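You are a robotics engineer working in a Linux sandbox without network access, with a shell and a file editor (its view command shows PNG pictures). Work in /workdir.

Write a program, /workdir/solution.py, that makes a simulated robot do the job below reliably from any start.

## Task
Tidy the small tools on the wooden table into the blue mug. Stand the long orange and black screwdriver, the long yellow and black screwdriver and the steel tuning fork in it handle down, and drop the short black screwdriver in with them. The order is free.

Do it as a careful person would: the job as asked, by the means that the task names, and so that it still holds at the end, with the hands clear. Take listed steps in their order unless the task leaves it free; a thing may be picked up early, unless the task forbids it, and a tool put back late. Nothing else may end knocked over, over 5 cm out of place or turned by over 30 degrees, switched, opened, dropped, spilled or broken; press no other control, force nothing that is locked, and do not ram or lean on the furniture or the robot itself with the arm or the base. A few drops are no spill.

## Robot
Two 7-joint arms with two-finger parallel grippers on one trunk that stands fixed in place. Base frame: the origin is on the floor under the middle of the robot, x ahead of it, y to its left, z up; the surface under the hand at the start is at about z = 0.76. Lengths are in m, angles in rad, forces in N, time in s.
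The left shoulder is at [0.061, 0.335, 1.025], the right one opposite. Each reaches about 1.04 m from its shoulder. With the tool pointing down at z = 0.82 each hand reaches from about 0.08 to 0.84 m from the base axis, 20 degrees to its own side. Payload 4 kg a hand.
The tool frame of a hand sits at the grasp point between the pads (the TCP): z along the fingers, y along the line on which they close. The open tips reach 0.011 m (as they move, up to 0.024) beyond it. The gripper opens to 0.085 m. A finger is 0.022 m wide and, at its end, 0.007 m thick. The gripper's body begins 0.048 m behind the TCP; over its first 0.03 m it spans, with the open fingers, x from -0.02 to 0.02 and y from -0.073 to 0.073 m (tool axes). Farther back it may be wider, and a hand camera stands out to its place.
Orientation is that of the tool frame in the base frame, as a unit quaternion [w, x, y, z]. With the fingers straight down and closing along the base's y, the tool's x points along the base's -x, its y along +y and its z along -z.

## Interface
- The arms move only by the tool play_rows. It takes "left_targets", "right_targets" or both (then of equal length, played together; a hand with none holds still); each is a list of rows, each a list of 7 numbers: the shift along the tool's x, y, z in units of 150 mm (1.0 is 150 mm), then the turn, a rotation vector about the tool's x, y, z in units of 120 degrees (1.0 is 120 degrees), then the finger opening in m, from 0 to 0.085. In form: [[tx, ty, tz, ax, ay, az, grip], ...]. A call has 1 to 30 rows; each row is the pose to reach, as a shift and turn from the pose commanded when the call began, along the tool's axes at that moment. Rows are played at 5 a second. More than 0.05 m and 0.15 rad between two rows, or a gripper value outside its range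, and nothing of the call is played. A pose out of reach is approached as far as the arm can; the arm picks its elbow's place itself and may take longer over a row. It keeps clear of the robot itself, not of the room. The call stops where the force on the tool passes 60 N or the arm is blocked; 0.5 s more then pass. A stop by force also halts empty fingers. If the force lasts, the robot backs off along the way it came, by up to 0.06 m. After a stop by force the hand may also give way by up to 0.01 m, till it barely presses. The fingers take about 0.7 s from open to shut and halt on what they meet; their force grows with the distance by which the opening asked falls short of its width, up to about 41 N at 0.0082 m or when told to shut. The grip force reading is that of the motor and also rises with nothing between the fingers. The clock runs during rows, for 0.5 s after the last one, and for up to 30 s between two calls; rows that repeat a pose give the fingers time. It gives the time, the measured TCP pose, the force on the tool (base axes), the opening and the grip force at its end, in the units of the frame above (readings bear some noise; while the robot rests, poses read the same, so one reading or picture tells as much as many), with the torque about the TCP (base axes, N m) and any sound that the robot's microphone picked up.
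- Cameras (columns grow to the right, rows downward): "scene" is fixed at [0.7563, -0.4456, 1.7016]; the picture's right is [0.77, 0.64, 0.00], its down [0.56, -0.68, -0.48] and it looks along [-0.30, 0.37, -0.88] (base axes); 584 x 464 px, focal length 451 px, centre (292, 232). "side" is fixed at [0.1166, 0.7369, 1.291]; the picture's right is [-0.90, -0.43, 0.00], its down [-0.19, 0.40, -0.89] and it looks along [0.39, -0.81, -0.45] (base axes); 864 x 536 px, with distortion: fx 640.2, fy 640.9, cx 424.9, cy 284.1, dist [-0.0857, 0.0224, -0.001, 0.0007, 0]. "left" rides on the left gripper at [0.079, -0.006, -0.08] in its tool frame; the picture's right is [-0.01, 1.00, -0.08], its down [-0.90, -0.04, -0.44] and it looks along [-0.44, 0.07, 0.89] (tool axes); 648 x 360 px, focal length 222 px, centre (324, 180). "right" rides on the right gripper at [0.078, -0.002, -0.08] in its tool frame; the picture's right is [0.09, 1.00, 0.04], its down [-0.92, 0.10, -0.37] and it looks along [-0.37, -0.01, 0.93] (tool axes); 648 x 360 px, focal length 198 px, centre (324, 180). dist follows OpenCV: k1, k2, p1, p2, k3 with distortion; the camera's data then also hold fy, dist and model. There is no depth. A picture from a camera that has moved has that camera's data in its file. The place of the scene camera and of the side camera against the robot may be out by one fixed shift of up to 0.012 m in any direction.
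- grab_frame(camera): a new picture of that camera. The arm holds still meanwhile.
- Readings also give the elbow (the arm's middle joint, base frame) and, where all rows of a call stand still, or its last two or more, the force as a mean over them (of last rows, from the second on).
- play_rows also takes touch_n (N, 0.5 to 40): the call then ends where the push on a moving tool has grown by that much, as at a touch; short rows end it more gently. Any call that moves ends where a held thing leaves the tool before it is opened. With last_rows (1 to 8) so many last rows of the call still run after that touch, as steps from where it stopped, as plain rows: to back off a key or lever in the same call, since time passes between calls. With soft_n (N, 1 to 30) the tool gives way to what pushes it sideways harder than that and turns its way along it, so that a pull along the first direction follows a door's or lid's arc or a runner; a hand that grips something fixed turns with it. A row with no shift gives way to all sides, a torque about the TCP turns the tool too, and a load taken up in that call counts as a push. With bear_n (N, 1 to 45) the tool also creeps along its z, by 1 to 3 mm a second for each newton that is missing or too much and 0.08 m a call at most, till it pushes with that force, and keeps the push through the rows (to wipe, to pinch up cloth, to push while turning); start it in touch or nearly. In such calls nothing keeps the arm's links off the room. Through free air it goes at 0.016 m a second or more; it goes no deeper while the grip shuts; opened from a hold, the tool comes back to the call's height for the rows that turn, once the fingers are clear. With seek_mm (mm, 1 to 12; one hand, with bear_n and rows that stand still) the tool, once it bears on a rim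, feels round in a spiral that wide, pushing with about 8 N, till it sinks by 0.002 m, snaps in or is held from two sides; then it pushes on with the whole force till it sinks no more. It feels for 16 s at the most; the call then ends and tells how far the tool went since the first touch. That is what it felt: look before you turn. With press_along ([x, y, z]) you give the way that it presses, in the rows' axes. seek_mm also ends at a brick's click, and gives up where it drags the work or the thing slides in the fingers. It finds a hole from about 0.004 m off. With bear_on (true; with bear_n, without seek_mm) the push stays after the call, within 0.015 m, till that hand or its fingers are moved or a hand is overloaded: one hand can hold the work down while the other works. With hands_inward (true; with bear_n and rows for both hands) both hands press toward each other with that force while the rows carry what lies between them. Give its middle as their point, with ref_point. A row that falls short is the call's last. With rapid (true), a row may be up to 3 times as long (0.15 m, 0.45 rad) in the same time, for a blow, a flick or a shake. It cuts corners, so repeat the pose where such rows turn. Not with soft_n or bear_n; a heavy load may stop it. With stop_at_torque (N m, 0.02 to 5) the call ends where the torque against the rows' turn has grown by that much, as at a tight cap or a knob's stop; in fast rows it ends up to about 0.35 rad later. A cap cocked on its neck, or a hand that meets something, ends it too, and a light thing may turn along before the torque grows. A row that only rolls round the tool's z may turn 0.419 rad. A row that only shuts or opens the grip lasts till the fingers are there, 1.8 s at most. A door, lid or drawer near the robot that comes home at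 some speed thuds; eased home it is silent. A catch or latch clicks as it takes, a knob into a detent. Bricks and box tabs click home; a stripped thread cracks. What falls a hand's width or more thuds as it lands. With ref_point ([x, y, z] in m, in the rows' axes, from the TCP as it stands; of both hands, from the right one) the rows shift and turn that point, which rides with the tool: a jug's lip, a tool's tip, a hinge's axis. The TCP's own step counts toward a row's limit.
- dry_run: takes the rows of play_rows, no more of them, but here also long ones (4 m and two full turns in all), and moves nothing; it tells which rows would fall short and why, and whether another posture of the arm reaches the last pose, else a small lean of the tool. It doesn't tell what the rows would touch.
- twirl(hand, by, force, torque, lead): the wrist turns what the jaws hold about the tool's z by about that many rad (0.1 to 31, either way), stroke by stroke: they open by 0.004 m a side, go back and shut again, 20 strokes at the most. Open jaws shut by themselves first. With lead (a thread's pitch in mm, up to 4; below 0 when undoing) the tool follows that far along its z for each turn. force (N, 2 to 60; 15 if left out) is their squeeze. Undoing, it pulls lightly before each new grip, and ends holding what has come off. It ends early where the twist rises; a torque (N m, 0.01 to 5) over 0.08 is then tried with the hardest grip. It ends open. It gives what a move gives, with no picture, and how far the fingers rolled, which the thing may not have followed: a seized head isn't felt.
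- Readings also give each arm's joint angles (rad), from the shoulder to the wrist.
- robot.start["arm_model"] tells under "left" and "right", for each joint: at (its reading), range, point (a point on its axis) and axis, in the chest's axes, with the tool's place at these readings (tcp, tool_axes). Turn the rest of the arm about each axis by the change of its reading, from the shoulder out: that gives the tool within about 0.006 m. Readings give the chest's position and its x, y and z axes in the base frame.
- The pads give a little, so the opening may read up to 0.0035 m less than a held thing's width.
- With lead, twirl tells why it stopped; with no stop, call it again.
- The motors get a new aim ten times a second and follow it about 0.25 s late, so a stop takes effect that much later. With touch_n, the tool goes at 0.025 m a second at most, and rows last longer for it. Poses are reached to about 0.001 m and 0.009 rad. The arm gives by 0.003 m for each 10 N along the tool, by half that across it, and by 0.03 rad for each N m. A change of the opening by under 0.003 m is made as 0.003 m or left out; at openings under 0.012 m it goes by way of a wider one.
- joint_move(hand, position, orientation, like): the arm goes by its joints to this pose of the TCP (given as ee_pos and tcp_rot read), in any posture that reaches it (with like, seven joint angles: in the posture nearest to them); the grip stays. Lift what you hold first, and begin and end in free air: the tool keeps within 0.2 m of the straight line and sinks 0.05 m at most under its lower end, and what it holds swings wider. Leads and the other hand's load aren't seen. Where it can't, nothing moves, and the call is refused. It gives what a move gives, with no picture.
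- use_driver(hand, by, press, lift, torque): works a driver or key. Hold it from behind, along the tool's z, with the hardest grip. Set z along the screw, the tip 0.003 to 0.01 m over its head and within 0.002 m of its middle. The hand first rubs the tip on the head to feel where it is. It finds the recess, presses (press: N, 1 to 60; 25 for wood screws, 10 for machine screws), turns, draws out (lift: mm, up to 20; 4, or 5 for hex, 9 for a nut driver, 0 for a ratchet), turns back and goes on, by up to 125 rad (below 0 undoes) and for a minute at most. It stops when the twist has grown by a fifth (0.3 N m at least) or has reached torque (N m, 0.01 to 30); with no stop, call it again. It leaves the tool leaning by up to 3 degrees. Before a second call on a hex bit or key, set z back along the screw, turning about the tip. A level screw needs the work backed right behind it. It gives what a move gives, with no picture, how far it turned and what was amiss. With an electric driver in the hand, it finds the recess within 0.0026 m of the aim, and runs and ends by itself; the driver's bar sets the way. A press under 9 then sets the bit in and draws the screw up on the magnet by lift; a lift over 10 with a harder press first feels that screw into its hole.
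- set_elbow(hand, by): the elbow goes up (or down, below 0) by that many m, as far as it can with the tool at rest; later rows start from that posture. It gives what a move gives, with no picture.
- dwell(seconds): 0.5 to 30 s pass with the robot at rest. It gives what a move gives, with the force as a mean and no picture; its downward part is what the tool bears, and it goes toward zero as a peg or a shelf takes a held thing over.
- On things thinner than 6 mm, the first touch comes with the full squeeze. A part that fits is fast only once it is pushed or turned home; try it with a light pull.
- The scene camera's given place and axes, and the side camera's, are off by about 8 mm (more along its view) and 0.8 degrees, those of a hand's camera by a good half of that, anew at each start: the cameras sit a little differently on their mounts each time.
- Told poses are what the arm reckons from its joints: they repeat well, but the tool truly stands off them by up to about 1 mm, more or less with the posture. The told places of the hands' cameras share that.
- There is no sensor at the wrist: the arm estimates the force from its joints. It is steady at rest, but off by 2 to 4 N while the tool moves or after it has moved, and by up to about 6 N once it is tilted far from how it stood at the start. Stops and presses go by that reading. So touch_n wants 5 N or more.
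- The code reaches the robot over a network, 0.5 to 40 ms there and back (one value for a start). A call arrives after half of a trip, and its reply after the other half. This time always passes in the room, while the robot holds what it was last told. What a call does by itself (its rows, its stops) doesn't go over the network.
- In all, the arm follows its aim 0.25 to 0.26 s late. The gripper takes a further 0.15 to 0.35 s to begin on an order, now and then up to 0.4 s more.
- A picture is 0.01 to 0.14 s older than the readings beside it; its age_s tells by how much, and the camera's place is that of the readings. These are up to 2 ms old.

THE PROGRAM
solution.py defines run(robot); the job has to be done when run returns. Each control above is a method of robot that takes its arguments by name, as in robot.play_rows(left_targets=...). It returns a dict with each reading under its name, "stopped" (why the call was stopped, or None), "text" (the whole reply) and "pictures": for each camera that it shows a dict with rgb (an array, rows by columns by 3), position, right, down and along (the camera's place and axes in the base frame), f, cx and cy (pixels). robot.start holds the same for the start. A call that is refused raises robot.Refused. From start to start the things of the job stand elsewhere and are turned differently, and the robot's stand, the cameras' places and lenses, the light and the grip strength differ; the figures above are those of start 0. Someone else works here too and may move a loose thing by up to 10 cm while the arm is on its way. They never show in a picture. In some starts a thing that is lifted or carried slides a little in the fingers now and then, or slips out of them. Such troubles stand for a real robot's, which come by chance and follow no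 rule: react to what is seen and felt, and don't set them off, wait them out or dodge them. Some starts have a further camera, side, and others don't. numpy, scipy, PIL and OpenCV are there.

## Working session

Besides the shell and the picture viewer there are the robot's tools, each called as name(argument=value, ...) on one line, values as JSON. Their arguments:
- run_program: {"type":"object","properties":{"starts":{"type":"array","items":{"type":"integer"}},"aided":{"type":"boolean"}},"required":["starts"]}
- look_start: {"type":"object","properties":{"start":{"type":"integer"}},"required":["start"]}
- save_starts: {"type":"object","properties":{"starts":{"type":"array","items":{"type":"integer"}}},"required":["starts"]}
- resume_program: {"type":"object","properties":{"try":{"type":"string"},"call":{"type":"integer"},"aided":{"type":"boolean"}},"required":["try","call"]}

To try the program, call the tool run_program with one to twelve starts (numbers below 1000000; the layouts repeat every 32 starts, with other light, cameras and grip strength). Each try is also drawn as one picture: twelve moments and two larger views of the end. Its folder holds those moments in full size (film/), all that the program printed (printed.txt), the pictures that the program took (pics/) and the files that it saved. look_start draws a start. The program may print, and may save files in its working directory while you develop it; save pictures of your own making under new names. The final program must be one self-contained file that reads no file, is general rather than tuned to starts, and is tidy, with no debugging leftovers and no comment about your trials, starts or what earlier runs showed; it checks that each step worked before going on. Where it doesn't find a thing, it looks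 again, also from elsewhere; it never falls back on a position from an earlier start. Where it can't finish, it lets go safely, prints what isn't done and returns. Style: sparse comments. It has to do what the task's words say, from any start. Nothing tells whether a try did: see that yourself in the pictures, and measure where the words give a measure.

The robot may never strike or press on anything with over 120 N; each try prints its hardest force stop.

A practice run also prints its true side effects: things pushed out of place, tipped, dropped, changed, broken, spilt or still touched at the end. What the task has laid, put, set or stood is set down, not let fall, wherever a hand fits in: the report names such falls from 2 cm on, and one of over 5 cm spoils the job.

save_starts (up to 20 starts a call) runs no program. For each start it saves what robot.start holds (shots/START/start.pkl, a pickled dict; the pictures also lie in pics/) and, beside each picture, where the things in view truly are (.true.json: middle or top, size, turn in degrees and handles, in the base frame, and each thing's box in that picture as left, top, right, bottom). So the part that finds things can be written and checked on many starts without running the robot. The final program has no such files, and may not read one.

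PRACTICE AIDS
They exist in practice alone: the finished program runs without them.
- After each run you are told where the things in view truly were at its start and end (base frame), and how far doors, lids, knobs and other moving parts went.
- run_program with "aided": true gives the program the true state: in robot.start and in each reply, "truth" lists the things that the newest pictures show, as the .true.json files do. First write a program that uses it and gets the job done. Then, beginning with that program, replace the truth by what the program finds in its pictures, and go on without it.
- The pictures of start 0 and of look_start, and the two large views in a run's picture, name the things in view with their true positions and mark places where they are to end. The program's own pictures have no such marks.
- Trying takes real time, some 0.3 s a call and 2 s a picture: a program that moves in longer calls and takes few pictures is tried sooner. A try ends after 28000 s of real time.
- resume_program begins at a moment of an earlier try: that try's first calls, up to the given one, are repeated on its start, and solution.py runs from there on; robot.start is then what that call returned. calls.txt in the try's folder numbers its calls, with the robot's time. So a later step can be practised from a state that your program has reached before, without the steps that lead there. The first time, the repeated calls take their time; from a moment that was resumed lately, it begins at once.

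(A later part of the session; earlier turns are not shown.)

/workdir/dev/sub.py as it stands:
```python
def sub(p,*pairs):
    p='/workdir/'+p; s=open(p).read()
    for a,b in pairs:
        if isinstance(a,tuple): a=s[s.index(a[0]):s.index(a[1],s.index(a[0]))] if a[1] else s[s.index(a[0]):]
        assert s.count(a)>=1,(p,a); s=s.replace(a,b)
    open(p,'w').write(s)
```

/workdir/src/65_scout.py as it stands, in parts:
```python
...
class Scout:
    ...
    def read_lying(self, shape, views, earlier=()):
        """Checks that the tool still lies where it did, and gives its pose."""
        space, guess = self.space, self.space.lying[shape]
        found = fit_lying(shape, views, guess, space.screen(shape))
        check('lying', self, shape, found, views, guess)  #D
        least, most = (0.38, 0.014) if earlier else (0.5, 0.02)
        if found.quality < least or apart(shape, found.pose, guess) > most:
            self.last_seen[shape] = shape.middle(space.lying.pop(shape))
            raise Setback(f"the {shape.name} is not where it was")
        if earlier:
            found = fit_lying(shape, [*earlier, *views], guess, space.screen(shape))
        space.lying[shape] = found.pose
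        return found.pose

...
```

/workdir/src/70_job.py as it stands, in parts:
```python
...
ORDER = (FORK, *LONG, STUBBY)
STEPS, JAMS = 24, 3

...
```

run_program(starts=[323,38,59,53], aided=true)

```text
start 323: the program ran to its end; ended at 623 s after 377 calls; force stops 0; side effects: none; picture: runs/038_start323/film.png
truly, at the start (base frame, m): cross screwdriver middle [0.366, 0.061, 0.773], turned -17.0 degrees; mug middle [0.568, 0.096, 0.805], turned -10.0 degrees; flat screwdriver middle [0.743, -0.168, 0.773], turned -43.0 degrees; tuning fork middle [0.28, 0.18, 0.76], turned 126.0 degrees; stubby screwdriver middle [0.362, -0.102, 0.774], turned 106.0 degrees; kitchen scale middle [0.446, -0.323, 0.766], turned -90.0 degrees; kitchen scale tare button middle [0.36, -0.378, 0.777], slid to -0.0 (shut 0.0, open 0.002)
truly, at the end (base frame, m): cross screwdriver middle [0.53, 0.111, 0.866], turned -113.0 degrees; mug middle [0.561, 0.098, 0.805], turned -15.0 degrees; flat screwdriver middle [0.565, 0.109, 0.871], turned 67.0 degrees; tuning fork middle [0.381, 0.217, 0.76], turned -60.0 degrees; stubby screwdriver middle [0.533, 0.08, 0.817], turned -128.0 degrees; kitchen scale tare button middle [0.36, -0.378, 0.777], slid to -0.0 (shut 0.0, open 0.002); trumpet middle [0.403, 0.605, 0.816], turned -71.0 degrees; kitchen scale middle [0.446, -0.323, 0.766], turned -90.0 degrees
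truly, parts that move: kitchen scale tare button slides from 0 (shut) to 2 (open) mm: -0 at the start, -0 to -0 on the way, -0 at the end; trumpet third valve slides from 0 (shut) to 15 (open) mm: -0 at the start, -0 to -0 on the way, -0 at the end; trumpet second valve slides from 0 (shut) to 15 (open) mm: -0 at the start, -0 to -0 on the way, -0 at the end; trumpet case lid turns from 0 (shut) to 92 (open) degrees: -0 at the start, -0 to -0 on the way, -0 at the end; trumpet first valve slides from 0 (shut) to 15 (open) mm: -0 at the start, -0 to -0 on the way, -0 at the end
Not done: the tuning fork is not down in the mug (the tuning fork had to be laid down again).

start 38: the program ran to its end; ended at 532 s after 282 calls; force stops 0; side effects: none; picture: runs/038_start38/film.png
truly, at the start (base frame, m): cross screwdriver middle [0.308, 0.162, 0.781], turned -45.0 degrees; mug middle [0.573, 0.189, 0.813], turned 90.0 degrees; flat screwdriver middle [0.67, -0.16, 0.781], turned -163.0 degrees; tuning fork middle [0.362, -0.026, 0.768], turned -127.0 degrees; stubby screwdriver middle [0.487, -0.138, 0.782], turned 103.0 degrees; trumpet middle [0.382, 0.54, 0.823], turned -66.0 degrees; kitchen scale middle [0.424, -0.331, 0.774], turned -66.0 degrees
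truly, at the end (base frame, m): cross screwdriver middle [0.554, 0.178, 0.874], turned -136.0 degrees; mug middle [0.572, 0.189, 0.813], turned 88.0 degrees; flat screwdriver middle [0.591, 0.179, 0.879], turned 68.0 degrees; tuning fork middle [0.578, 0.196, 0.833], turned 77.0 degrees; stubby screwdriver middle [0.565, 0.147, 0.825], turned -140.0 degrees; trumpet middle [0.382, 0.54, 0.823], turned -66.0 degrees; kitchen scale tare button middle [0.368, -0.416, 0.784], slid to -0.0 (shut 0.0, open 0.002); kitchen scale middle [0.424, -0.331, 0.774], turned -66.0 degrees; trumpet third valve middle [0.435, 0.558, 0.789], slid to -0.0 (shut 0.0, open 0.015); trumpet second valve middle [0.424, 0.581, 0.788], slid to -0.0 (shut 0.0, open 0.015); trumpet first valve middle [0.414, 0.604, 0.788], slid to -0.0 (shut 0.0, open 0.015)
truly, parts that move: kitchen scale tare button slides from 0 (shut) to 2 (open) mm: -0 at the start, -0 to -0 on the way, -0 at the end; trumpet third valve slides from 0 (shut) to 15 (open) mm: -0 at the start, -0 to -0 on the way, -0 at the end; trumpet second valve slides from 0 (shut) to 15 (open) mm: -0 at the start, -0 to -0 on the way, -0 at the end; trumpet first valve slides from 0 (shut) to 15 (open) mm: -0 at the start, -0 to -0 on the way, -0 at the end; trumpet case lid turns from 0 (shut) to 92 (open) degrees: -0 at the start, -0 to -0 on the way, -0 at the end

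start 59: the program ran to its end; ended at 507 s after 282 calls; force stops 0; side effects: none; picture: runs/038_start59/film.png
truly, at the start (base frame, m): cross screwdriver middle [0.408, 0.026, 0.769], turned 86.0 degrees; mug middle [0.569, -0.045, 0.801], turned -158.0 degrees; flat screwdriver middle [0.707, -0.023, 0.769], turned 96.0 degrees; tuning fork middle [0.459, -0.045, 0.757], turned -94.0 degrees; stubby screwdriver middle [0.292, -0.062, 0.77], turned 14.0 degrees; kitchen scale middle [0.412, -0.243, 0.763], turned -93.0 degrees; kitchen scale tare button middle [0.323, -0.294, 0.773], slid to -0.0 (shut 0.0, open 0.002); trumpet middle [0.469, 0.549, 0.812], turned -115.0 degrees
truly, at the end (base frame, m): cross screwdriver middle [0.579, -0.018, 0.862], turned -177.0 degrees; mug middle [0.57, -0.042, 0.801], turned -155.0 degrees; flat screwdriver middle [0.607, -0.041, 0.867], turned 28.0 degrees; tuning fork middle [0.609, -0.02, 0.822], turned 31.0 degrees; stubby screwdriver middle [0.565, -0.047, 0.818], turned -176.0 degrees; trumpet middle [0.469, 0.549, 0.812], turned -115.0 degrees; kitchen scale tare button middle [0.323, -0.294, 0.773], slid to -0.0 (shut 0.0, open 0.002); kitchen scale middle [0.412, -0.243, 0.763], turned -93.0 degrees
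truly, parts that move: kitchen scale tare button slides from 0 (shut) to 2 (open) mm: -0 at the start, -0 to -0 on the way, -0 at the end; trumpet third valve slides from 0 (shut) to 15 (open) mm: -0 at the start, -0 to -0 on the way, -0 at the end; trumpet second valve slides from 0 (shut) to 15 (open) mm: -0 at the start, -0 to -0 on the way, -0 at the end; trumpet first valve slides from 0 (shut) to 15 (open) mm: -0 at the start, -0 to -0 on the way, -0 at the end; trumpet case lid turns from 0 (shut) to 92 (open) degrees: -0 at the start, -0 to -0 on the way, -0 at the end

start 53: the program ran to its end; ended at 746 s after 406 calls; force stops 0; side effects: none; picture: runs/038_start53/film.png
truly, at the start (base frame, m): cross screwdriver middle [0.57, 0.282, 0.775], turned -173.0 degrees; mug middle [0.791, 0.164, 0.808], turned 117.0 degrees; flat screwdriver middle [0.826, -0.084, 0.776], turned 18.0 degrees; tuning fork middle [0.441, 0.006, 0.763], turned 75.0 degrees; stubby screwdriver middle [0.352, -0.24, 0.777], turned 172.0 degrees; trumpet middle [0.483, 0.579, 0.818], turned -74.0 degrees; trumpet third valve middle [0.537, 0.59, 0.784], slid to -0.0 (shut 0.0, open 0.015)
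truly, at the end (base frame, m): cross screwdriver middle [0.79, 0.171, 0.869], turned 130.0 degrees; mug middle [0.789, 0.167, 0.808], turned 126.0 degrees; flat screwdriver middle [0.816, 0.132, 0.873], turned -26.0 degrees; tuning fork middle [0.819, 0.162, 0.823], turned 102.0 degrees; stubby screwdriver middle [0.776, 0.141, 0.832], turned -171.0 degrees; trumpet middle [0.483, 0.579, 0.818], turned -74.0 degrees; kitchen scale tare button middle [0.516, -0.339, 0.779], slid to -0.0 (shut 0.0, open 0.002)
truly, parts that move: trumpet third valve slides from 0 (shut) to 15 (open) mm: -0 at the start, -0 to -0 on the way, -0 at the end; kitchen scale tare button slides from 0 (shut) to 2 (open) mm: -0 at the start, -0 to -0 on the way, -0 at the end; trumpet second valve slides from 0 (shut) to 15 (open) mm: -0 at the start, -0 to -0 on the way, -0 at the end; trumpet case lid turns from 0 (shut) to 92 (open) degrees: -0 at the start, -0 to -0 on the way, -0 at the end
```

```bash
cd /workdir && for s in 323 53; do echo == $s; grep "down \[\|TRUE\|SETBACK\|STRAIGHTEN\|PICK\|LAY\|PUT\|STOPPED\|standing tuning" runs/038_start$s/log.txt | cut -c1-150 | sed -e 's/\] \[[-0-9., ]*\] 0\.0[0-9]*$/]/' | head -52; done; grep -A12 STRAIGHTEN runs/038_start38/log.txt | cut -c1-150 | head -20
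```

```text
== 323
[16 14s] PICK tuning fork right 2.42 [-1.  0.  0.]
[33 72s] PUT tuning fork
[51 111s] down [-0.0008  0.0002  0.0038]
[52 112s]   TRUE mug [0. 0. 0.] 0 | tuni [ 3 -2 68] 78
[59 119s]   TRUE mug [0. 0. 0.] 0 | tuni [ 5  1 59] 55
[59 119s] #9 standing tuning q 0.82 seen 0.79 d [21  1 -5] [  1 -23   3] ERR [0.3 1.3 0.1] AT [[-21, -1, 22], [21, 1, 83]]
[59 119s] STRAIGHTEN tuning fork
[73 157s] #11 standing tuning q 0.78 seen 1.19 d [ 1 -1 -1] [-1  0 -1] ERR [-0.2  0.1  0.1] AT [[-21, -1, 22], [21, 1, 83]]
[80 178s] LAY tuning fork [0.42   0.22   0.7599]
[87 197s] SETBACK the tuning fork had to be laid down again
[87 197s] PICK tuning fork right 2.06 [-1.  0.  0.]
[102 222s] SETBACK the tuning fork is not where it was
[105 222s] PICK tuning fork right 3.73 [-1.  0.  0.]
[118 241s] SETBACK the tuning fork is not where it was
[121 241s] PICK tuning fork right 3.77 [-1.  0.  0.]
[133 257s] SETBACK the tuning fork is not where it was
[136 257s] PICK tuning fork right 3.81 [-1.  0.  0.]
[149 274s] SETBACK the tuning fork is not where it was
[152 274s] PICK tuning fork right 3.83 [-1.  0.  0.]
[166 292s] STOPPED play_rows stopped in row 6 (right hand): the held thing left the tool; the comma [(0.0851, 0.1, [0.3, 0.37, 1.1551]), (0.0, 30.1, [
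[166 292s] SETBACK stopped in row 6 (right hand): the held thing left the tool; the commanded pose is now the measured one
[166 292s] SETBACK the tuning fork slipped out of the fingers
[169 292s] PICK tuning fork right 4.17 [-1.  0.  0.]
[183 312s] LAY tuning fork [0.42   0.22   0.7599]
[189 324s] SETBACK the tuning fork had to be laid down again
[189 324s] PICK tuning fork right 2.06 [-1.  0.  0.]
[203 340s] PUT tuning fork
[205 344s] STOPPED joint_move stopped (right hand): the held thing left the tool; the commanded pose [(0.0851, 0.1, [0.2999, 0.37, 1.1551]), (0.0, 27.
[205 344s] SETBACK stopped (right hand): the held thing left the tool; the commanded pose is now the measured one
[205 344s] SETBACK the tuning fork slipped out of the fingers
[208 344s] PICK tuning fork right 1.49 [-0.9659 -0.2588 -0.    ]
[228 380s] PICK tuning fork right 2.14 [-1.  0.  0.]
[243 404s] LAY tuning fork [0.38   0.22   0.7599]
[249 416s] SETBACK the tuning fork had to be laid down again
[249 416s] PICK orange screwdriver right 1.02 [-0.9848  0.     -0.1736]
[262 434s] PUT orange screwdriver
[281 467s] down [-0.      0.0002 -0.0018]
[282 468s]   TRUE mug [-5.  3.  0.] 0 | cros [ 7 17 54] [  4  18 111] 93
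[289 474s]   TRUE mug [-5.  4.  0.] 0 | cros [ 6 15 53] [  3  15 109] 93
[289 474s] PICK yellow screwdriver right 1.68 [-0.9848 -0.1736  0.    ]
[306 502s] PUT yellow screwdriver
[323 534s] down [0.0001 0.     0.0013]
[324 536s]   TRUE mug [-7.  4.  0.] 1 | cros [ 9 15 53] [  8  15 110] 91 | flat [  1 -18  56] [ 12 -19 115] 79
[331 543s]   TRUE mug [-7.  4.  0.] 0 | cros [ 9 16 53] [  5  16 109] 93 | flat [  1 -17  55] [ 12 -19 114] 79
[331 543s] PICK short screwdriver right 0.99 [-0.9945  0.      0.1045]
[349 576s] PUT short screwdriver
[364 600s] down [-0.0006  0.0007 -0.0026]
[364 600s]   TRUE mug [-7.  4.  0.] 0 | cros [ 9 16 53] [  5  16 109] 93 | flat [  1 -17  55] [ 12 -19 114] 79 | stub [-17   2 121] [-21   1  95] 83
[371 606s]   TRUE mug [-7.  4.  0.] 0 | cros [ 9 16 53] [  5  16 109] 93 | flat [  1 -17  55] [ 12 -19 114] 79 | stub [-18   2  85] [-25   5  60] 77
== 53
[16 14s] PICK tuning fork left 1.69 [-1.  0.  0.]
[33 74s] PUT tuning fork
[35 77s] STOPPED joint_move stopped (left hand): the held thing left the tool; the commanded pose  [(0.0, 24.9, [0.5258, 0.0874, 0.9387]), (0.0853, 0.
[35 77s] SETBACK stopped (left hand): the held thing left the tool; the commanded pose is now the measured one
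[35 77s] SETBACK the tuning fork slipped out of the fingers
[38 77s] PICK tuning fork left 1.71 [-1.  0.  0.]
[51 96s] STOPPED play_rows stopped in row 3 (left hand): the held thing left the tool; the comman [(0.0, 24.6, [0.5138, 0.1171, 0.8193]), (0.0853, 0.0
[51 96s] SETBACK stopped in row 3 (left hand): the held thing left the tool; the commanded pose is now the measured one
[51 96s] SETBACK the tuning fork slipped out of the fingers
[54 96s] PICK tuning fork left 2.29 [-0.9848  0.     -0.1736]
[68 116s] STOPPED play_rows stopped in row 6 (left hand): the held thing left the tool; the comman [(0.0, 24.9, [0.5123, 0.1328, 0.8865]), (0.0853, 0.
[68 116s] SETBACK stopped in row 6 (left hand): the held thing left the tool; the commanded pose is now the measured one
[68 116s] SETBACK the tuning fork slipped out of the fingers
[71 116s] PICK tuning fork left 1.71 [-1.  0.  0.]
[85 135s] PUT tuning fork
[102 165s] down [-0.0001  0.0006  0.002 ]
[103 166s]   TRUE mug [0. 0. 0.] 0 | tuni [ 5  2 68] 100
[110 173s]   TRUE mug [ 0. -1.  0.] 0 | tuni [ 5  1 59] 125
[110 173s] #21 standing tuning q 0.85 seen 0.81 d [19 12 -1] [  6 -23  27] ERR [-0.8  0.7  0.9] AT [[-19, -10, 22], [19, 10, 83]]
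[110 173s] STRAIGHTEN tuning fork
[110 173s] SETBACK no hand can get at the tuning fork
[110 173s] STRAIGHTEN tuning fork
[110 173s] SETBACK no hand can get at the tuning fork
[110 173s] PICK orange screwdriver left 2.28 [-0.9254  0.1632 -0.342 ]
[129 211s] PUT orange screwdriver
[140 236s] #27 standing tuning q 0.85 seen 0.39 d [0 1 0] [2 0 3] ERR [-1.5  1.1  0.9] AT [[-18, -11, 22], [18, 11, 83]]
[146 244s] down [-0.0003  0.0009  0.0415]
[147 247s] down [-0.0001  0.0004 -0.0022]
[148 248s]   TRUE mug [-1. -1.  0.] 0 | cros [-20  -1  54] [-25  -2 110] 95 | tuni [10 -7 60] 121
[155 254s]   TRUE mug [-1. -1.  0.] 0 | cros [-20   0  52] [-24   0 109] 94 | tuni [10 -8 60] 121
[155 254s] #32 standing tuning q 0.71 seen 0.53 d [-5  9  1] [  0   2 -10] ERR [ 0.4  3.6 -0.8] AT [[-9, -16, 20], [25, 4, 83]]
[155 254s] STRAIGHTEN orange screwdriver
[165 274s] #35 standing tuning q 0.71 seen 0.56 d [-5  5  1] [ 1  3 -4] ERR [ 3.7  1.5 -0.3] AT [[-3, -19, 20], [27, 1, 84]]
[169 283s]   TRUE mug [-3.  1.  0.] 0 | cros [ 0 18 54] [ -3  21 110] 92 | tuni [12 -7 61] 120
[176 290s]   TRUE mug [-3.  1.  0.] 0 | cros [-1 17 52] [ -4  17 109] 93 | tuni [12 -7 61] 120
[176 290s] #38 standing tuning q 0.68 seen 0.66 d [-3 -1  2] [  1   2 -20] ERR [ 3.9  1.6 -0.2] AT [[0, -19, 20], [28, 2, 86]]
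[176 290s] PICK yellow screwdriver right 0.32 [-0.9659  0.      0.2588]
[192 319s] LAY yellow screwdriver [ 0.6599 -0.0599  0.7721]
[198 334s] SETBACK the yellow screwdriver had to be laid down again
[198 334s] PICK yellow screwdriver right 1.4 [-0.9848 -0.1736  0.    ]
[211 352s] PUT yellow screwdriver
[222 376s] #48 standing tuning q 0.80 seen 0.36 d [ 1 -3  0] [-1  0 15] ERR [ 3.2  2.9 -0.4] AT [[-1, -17, 20], [27, 3, 86]]
[228 385s] down [0.0007 0.0002 0.0592]
[229 386s] down [0.0002 0.0007 0.0567]
[231 389s] down [-0.0017 -0.0006  0.0514]
[233 391s] down [0.0017 0.0004 0.0529]
[235 394s] down [-0.0002  0.0015  0.0483]
[237 396s] down [ 0.0002 -0.0016  0.0463]
[239 399s] down [-0.0032 -0.0009  0.0356]
[240 402s] SETBACK the yellow screwdriver does not go into the mug
[243 416s] LAY yellow screwdriver [0.6602 0.02   0.7721]
[252 444s] SETBACK the yellow screwdriver had to be laid down again
[91 191s] STRAIGHTEN tuning fork
[97 210s]   DETOUR right False
[97 210s]   DETOUR right False
[104 221s] #16 mug mug q 0.85 seen 1.52 d [-1  1  0] [0 0 0] ERR [-0.8 -0.7  0.3]
[104 221s] #17 standing tuning q 0.72 seen 1.31 d [ 0 -9  0] [ -8   0 -11] ERR [-1.1  0.3  0.4] AT [[-16, 13, 22], [16, -13, 83]]
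[107 228s] width 0.0199 [0.0008 0.0006 0.0009]
[111 242s] LAY tuning fork [0.66   0.06   0.7682]
[111 242s]   route 4 [[58, 17, 17], [66, 1, 20], [67, -3, 17], [63, 4, 9]]
[118 260s] SETBACK the tuning fork had to be laid down again
[118 260s] PICK tuning fork right 2.05 [-1.  0.  0.]
[129 291s] #18 lying tuning q 0.74 seen 1.04 d [0 6 5] [2 0 0] ERR [ 0.6 -1.2  0.6]
[132 296s] #19 lying tuning q 0.79 seen 1.00 d [ 0  1 -1] [-1  0  0] ERR [0.2 0.9 0.8]
[134 300s] touch [-0.0003 -0.0002 -0.002 ] [2.4, 0.1, 4.1]
```

```bash
cd /workdir && awk -F'[][ ]' '$2>=87 && $2<=250' runs/038_start323/log.txt | grep -v "candidates\|route" | cut -c1-170
```

```text
[87 197s] SETBACK the tuning fork had to be laid down again
[87 197s] PICK tuning fork right 2.06 [-1.  0.  0.]
[97 215s] #12 lying tuning q 0.78 seen 0.88 d [ 0 -1  1] [2 0 0] ERR [3.2 1.1 0.1]
[100 220s] #13 lying tuning q 0.09 seen 0.36 d [  0 -49   4] [-11   0   0] ERR [-58.7 -10.8   0.1]
[102 222s] SETBACK the tuning fork is not where it was
[105 222s] #14 search tuning q 0.70 seen 0.84 d [0 0 0] [0 0 0] ERR [ 0.4 -0.4  0.1]
[105 222s] PICK tuning fork right 3.73 [-1.  0.  0.]
[109 228s] #15 lying tuning q 0.77 seen 0.79 d [ 0 -2 -1] [1 0 0] ERR [ 3.3 -0.   0.2]
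[112 233s] #16 lying tuning q 0.86 seen 0.70 d [0 2 4] [2 0 0] ERR [ 3.4 -4.5  0.2]
[114 237s] touch [ 0.0002  0.0003 -0.0005] [-1.6, -0.2, 1.1]
[116 238s] #17 lying tuning q 0.00 seen 0.00 d [0 0 0] [0 0 0] ERR [0.5 0.8 0.1]
[118 241s] SETBACK the tuning fork is not where it was
[121 241s] #18 search tuning q 0.79 seen 0.93 d [0 0 0] [0 0 0] ERR [ 0.5  1.1 -0.2]
[121 241s] PICK tuning fork right 3.77 [-1.  0.  0.]
[125 245s] #19 lying tuning q 0.82 seen 0.82 d [0 0 0] [0 0 0] ERR [ 0.7  1.3 -0.2]
[128 250s] #20 lying tuning q 0.85 seen 0.85 d [0 0 0] [3 0 0] ERR [ 3.4  1.6 -0.1]
[131 254s] #21 lying tuning q 0.00 seen 0.00 d [0 0 0] [0 0 0] ERR [ 3.3  0.6 -0.1]
[133 257s] SETBACK the tuning fork is not where it was
[136 257s] #22 search tuning q 0.75 seen 0.93 d [0 0 0] [0 0 0] ERR [ 0.6  1.3 -0.2]
[136 257s] PICK tuning fork right 3.81 [-1.  0.  0.]
[140 262s] #23 lying tuning q 0.80 seen 0.80 d [0 1 0] [3 0 0] ERR [ 2.6  1.4 -0. ]
[143 266s] #24 lying tuning q 0.84 seen 0.61 d [ 0 -5  8] [-3  0  0] ERR [ 3.6 -6.4  0. ]
[145 270s] touch [ 0.0002 -0.     -0.0004] [-2.0, -0.5, 2.6]
[147 271s] #25 lying tuning q 0.00 seen 0.00 d [0 0 0] [0 0 0] ERR [0.9 1.4 0. ]
[149 274s] SETBACK the tuning fork is not where it was
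[152 274s] #26 search tuning q 0.77 seen 0.94 d [0 0 0] [0 0 0] ERR [ 0.1  1.4 -0.1]
[152 274s] PICK tuning fork right 3.83 [-1.  0.  0.]
[156 279s] #27 lying tuning q 0.80 seen 0.80 d [0 0 1] [3 0 0] ERR [2.7 0.6 0.2]
[159 284s] #28 lying tuning q 0.86 seen 0.59 d [ 0 -5  6] [-4  0  0] ERR [ 3.2 -5.4  0.2]
[161 287s] touch [ 0.0007 -0.0003 -0.0004] [-2.0, -0.5, 1.9]
[163 288s] #29 lying tuning q 1.19 seen 0.01 d [0 0 2] [-2  0  0] ERR [-0.9 -0.2  0.1]
[164 290s] width 0.02
[166 292s] STOPPED play_rows stopped in row 6 (right hand): the held thing left the tool; the comma [(0.0851, 0.1, [0.3, 0.37, 1.1551]), (0.0, 30.1, [0.5169, 0.1807, 0.87
[166 292s] SETBACK stopped in row 6 (right hand): the held thing left the tool; the commanded pose is now the measured one
[166 292s] SETBACK the tuning fork slipped out of the fingers
[169 292s] #30 search tuning q 0.89 seen 0.83 d [0 0 0] [0 0 0] ERR [-1.   0.4 -0.2]
[169 292s] PICK tuning fork right 4.17 [-1.  0.  0.]
[173 298s] #31 lying tuning q 0.83 seen 0.87 d [ 0 -1 -1] [2 0 0] ERR [ 2.1 -0.  -0.3]
[176 303s] #32 lying tuning q 0.85 seen 1.00 d [0 0 1] [-2  0  0] ERR [ 0.2  0.2 -0.3]
[178 306s] touch [-0.0013  0.0008 -0.0003] [-1.5, -0.6, 1.3]
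[180 307s] #33 lying tuning q 0.75 seen 1.00 d [-1 -1  0] [0 0 0] ERR [ 0.1 -0.3 -0.8]
[181 309s] width 0.02
[183 312s] LAY tuning fork [0.42   0.22   0.7599]
[189 324s] SETBACK the tuning fork had to be laid down again
[189 324s] PICK tuning fork right 2.06 [-1.  0.  0.]
[193 326s] #34 lying tuning q 0.84 seen 0.88 d [ 0 -2 -1] [-1  0  0] ERR [ 0.8  2.  -0.2]
[196 331s] #35 lying tuning q 0.85 seen 1.00 d [0 0 0] [0 0 0] ERR [ 1.   1.9 -0.2]
[198 335s] touch [ 0.0003 -0.0003 -0.0005] [-0.7, -1.1, 1.6]
[200 336s] #36 lying tuning q 0.80 seen 1.00 d [ 0 -3  1] [1 0 0] ERR [ 4.1  0.9 -0.1]
[201 338s] width 0.02
[203 340s] PUT tuning fork
[205 344s] STOPPED joint_move stopped (right hand): the held thing left the tool; the commanded pose [(0.0851, 0.1, [0.2999, 0.37, 1.1551]), (0.0, 27.4, [0.4416, 0.2391, 
[205 344s] SOUND heard: thud
[205 344s] SETBACK stopped (right hand): the held thing left the tool; the commanded pose is now the measured one
[205 344s] SETBACK the tuning fork slipped out of the fingers
[208 344s] #37 search tuning q 0.72 seen 0.82 d [0 0 0] [0 0 0] ERR [-0.2  2.  -0.1]
[208 344s] PICK tuning fork right 1.49 [-0.9659 -0.2588 -0.    ]
[215 361s] #38 lying tuning q 0.77 seen 1.16 d [ 0 -2  1] [-1  0  0] ERR [1.2 1.4 0.1]
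[218 367s] #39 lying tuning q 0.76 seen 1.00 d [1 0 0] [0 0 0] ERR [1.1 0.9 0.8]
[220 370s] touch [-0.0009 -0.      0.0002] [0.3, -1.5, 1.9]
[222 371s] #40 lying tuning q 0.70 seen 1.00 d [0 5 2] [0 0 0] ERR [-0.5 -3.4  0.6]
[228 380s] #41 search tuning q 0.78 seen 1.30 d [0 0 0] [0 0 0] ERR [0.5 0.5 0.2]
[228 380s] PICK tuning fork right 2.14 [-1.  0.  0.]
[233 390s] #42 lying tuning q 0.77 seen 0.87 d [ 0  1 -2] [1 0 0] ERR [-1.1  1.9  0. ]
[236 395s] #43 lying tuning q 0.71 seen 1.00 d [0 1 0] [0 0 0] ERR [-1.2  1.6 -0.1]
[238 398s] touch [-0.0002  0.0006 -0.0007] [-1.2, -0.5, 1.6]
[240 399s] #44 lying tuning q 0.66 seen 1.00 d [-1 -1 -1] [0 0 0] ERR [-1.7  2.9 -0.8]
[241 401s] width 0.02
[243 404s] LAY tuning fork [0.38   0.22   0.7599]
[249 416s] SETBACK the tuning fork had to be laid down again
[249 416s] PICK orange screwdriver right 1.02 [-0.9848  0.     -0.1736]
```

```bash
cd /workdir && python3 - <<'E'
exec(open('dev/sub.py').read())
sub('src/65_scout.py',
('''        least, most = (0.38, 0.014)''','''        if found.seen < 0.1:
            return guess
        least, most = (0.38, 0.014)'''))
sub('src/70_job.py',("STEPS, JAMS = 24, 3","STEPS, JAMS = 40, 3"))
E
grep -h " lying " runs/0[23]*/log.txt | awk '{for(i=1;i<=NF;i++) if($i=="seen" && $(i+1)<0.3) print}' | cut -c1-140; python3 dev/build.py final && python3 dev/lint.py; awk 'length>120' solution.py; grep -nE "note\(|check\(|dump\(|report\(" solution.py; cp solution.py dev/solution_039.py; sed -n '/def pick(/,/def pinch/p;/def goal/,/def choose(/p' solution.py
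```

```text
[116 238s] #17 lying tuning q 0.00 seen 0.00 d [0 0 0] [0 0 0] ERR [0.5 0.8 0.1]
[131 254s] #21 lying tuning q 0.00 seen 0.00 d [0 0 0] [0 0 0] ERR [ 3.3  0.6 -0.1]
[147 271s] #25 lying tuning q 0.00 seen 0.00 d [0 0 0] [0 0 0] ERR [0.9 1.4 0. ]
[163 288s] #29 lying tuning q 1.19 seen 0.01 d [0 0 2] [-2  0  0] ERR [-0.9 -0.2  0.1]
1841 lines
undefined []
unused ['__init__', '_', '__call__', 'run', '__matmul__']
unused attrs set()
    def pick(self, shape, option):
        body, space, scout, hand, grasp = self.body, self.space, self.scout, option.hand, option.grasp
        scout.rest(OTHER[hand])
        space.travel(hand, option.postures, option.costs)
        body.grip(hand, OPEN)
        views = scout.look(hand, "scene")
        above, near, _ = pick_path(scout.read_lying(shape, views) @ grasp.hold.inverse())
        body.gap[hand], self.grasps[hand] = grasp.gap, grasp
        body.move(hand, above)
        if body.feel(hand, near, 12, 0.005):
            body.move(hand, above, step=0.012)
            raise Setback(f"something is in the way over the {shape.name}")
        try:
            pose = scout.read_lying(shape, scout.look(hand), views)
            above, near, at = pick_path(pose @ grasp.hold.inverse())
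            body.move(hand, near)
            if body.feel(hand, at.shifted(-0.004 * Z * (shape is FORK))):
                body.move(hand, body.pose(hand).shifted(Z * (0.001 + fingertip(grasp.width) - fingertip(grasp.gap))))
            scout.read_lying(shape, scout.look(hand), views)
            if norm(body.pose(hand).p - at.p) > 0.0065:
                raise Setback(f"the fingers did not get round the {shape.name}")
            if grasp.pull:
                scout.last_seen[shape] = shape.middle(space.lying.pop(shape)) - grasp.pull * unit(level(at.z))
                body.feel(hand, body.pose(hand).shifted(-grasp.pull * unit(level(at.z))), 8)
                above, near, _ = pick_path(body.pose(hand))
            else:
                self.pinch(shape, hand)
        finally:
            body.move(hand, near, step=0.012)
            inward = space.table.inward(shape.middle(above @ grasp.hold), 0.17) * (hand in space.held)
            inside = [pose.shifted(inward) for pose in (near, above) if inward.any()]
            body.move(hand, *[pose for pose in inside if space.can_slide(hand, pose)] or [above], step=0.012)

    def pinch(self, shape, hand):
    def goal(self, shape):
        """Where a tool that is in the mug ought to be brought."""
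        if self.space.slumped():
            return self.space.standing[shape].shifted(0.11 * Z)
        paired = shape in LONG and all(tool in self.space.standing for tool in LONG)
        pose = self.space.standing[shape] if paired else self.planner.seat(shape, self.way)
        return self.planner.settled(shape, pose, self.way)

    def in_the_way(self, shape):
        """The tool in the mug, if any, that has to be straightened for this one to go down."""
        planner, standing = self.planner, self.space.standing
        if shape in standing:
            tight = [tool for tool in LONG if tool in standing and tool is not shape]
        else:
            seat = planner.seat(shape, self.way)
            room = planner.leeway(shape, seat)
            tight = [tool for tool in room if room[tool] < (-0.008 if shape is STUBBY else -0.006)]
            if room and not tight and (self.space.slumped() or planner.put_cost(shape, seat) >= NO_WAY):
                tight = list(room)
            if not tight and shape is self.stuck:
                tight = [tool for tool in room if tool in LONG]
        return min((tool for tool in tight if tool is not STUBBY and self.straightened[tool] < 2), default=None,
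                   key=lambda tool: self.straightened[tool] - apart(tool, standing[tool], self.goal(tool)))

    def straighten(self, shape):
        """Stands a tool in the mug better, or takes it out again if it has slumped."""
        body, space, scout, planner = self.body, self.space, self.scout, self.planner
        self.straightened[shape] += 1
        self.stuck = None
        _, hand, grasp, postures, costs = self.choose(shape, planner.regrips(shape, self.goal(shape), self.way))
        scout.rest(OTHER[hand])
        space.travel(hand, postures, costs)
        back = body.pose(hand)
        self.watch_mug(hand, [back.shifted(0.08 * back.z)])
        views = scout.look()
        scout.read_mug(views)
        scout.read_contents(views)
        pose = Pose(space.standing[shape].p, frame(space.standing[shape].z, -back.z))
        at = pose @ grasp.hold.inverse()
        body.gap[hand], self.grasps[hand] = grasp.gap, grasp
        body.move(hand, at.shifted(-0.05 * at.z), step=0.005)
        if not body.feel(hand, at):
            body.grip(hand, 0)
        goal = self.goal(shape)
        space.held[hand] = shape, body.pose(hand).inverse() @ pose
        if self.holds(hand):
            self.ease(hand, goal if shape is FORK else Pose(goal.p, frame(goal.z, -back.z)))
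        if self.holds(hand) and space.slumped():
            del space.standing[shape]
        else:
            self.let_go(hand)

    def choose(self, shape, options):
```

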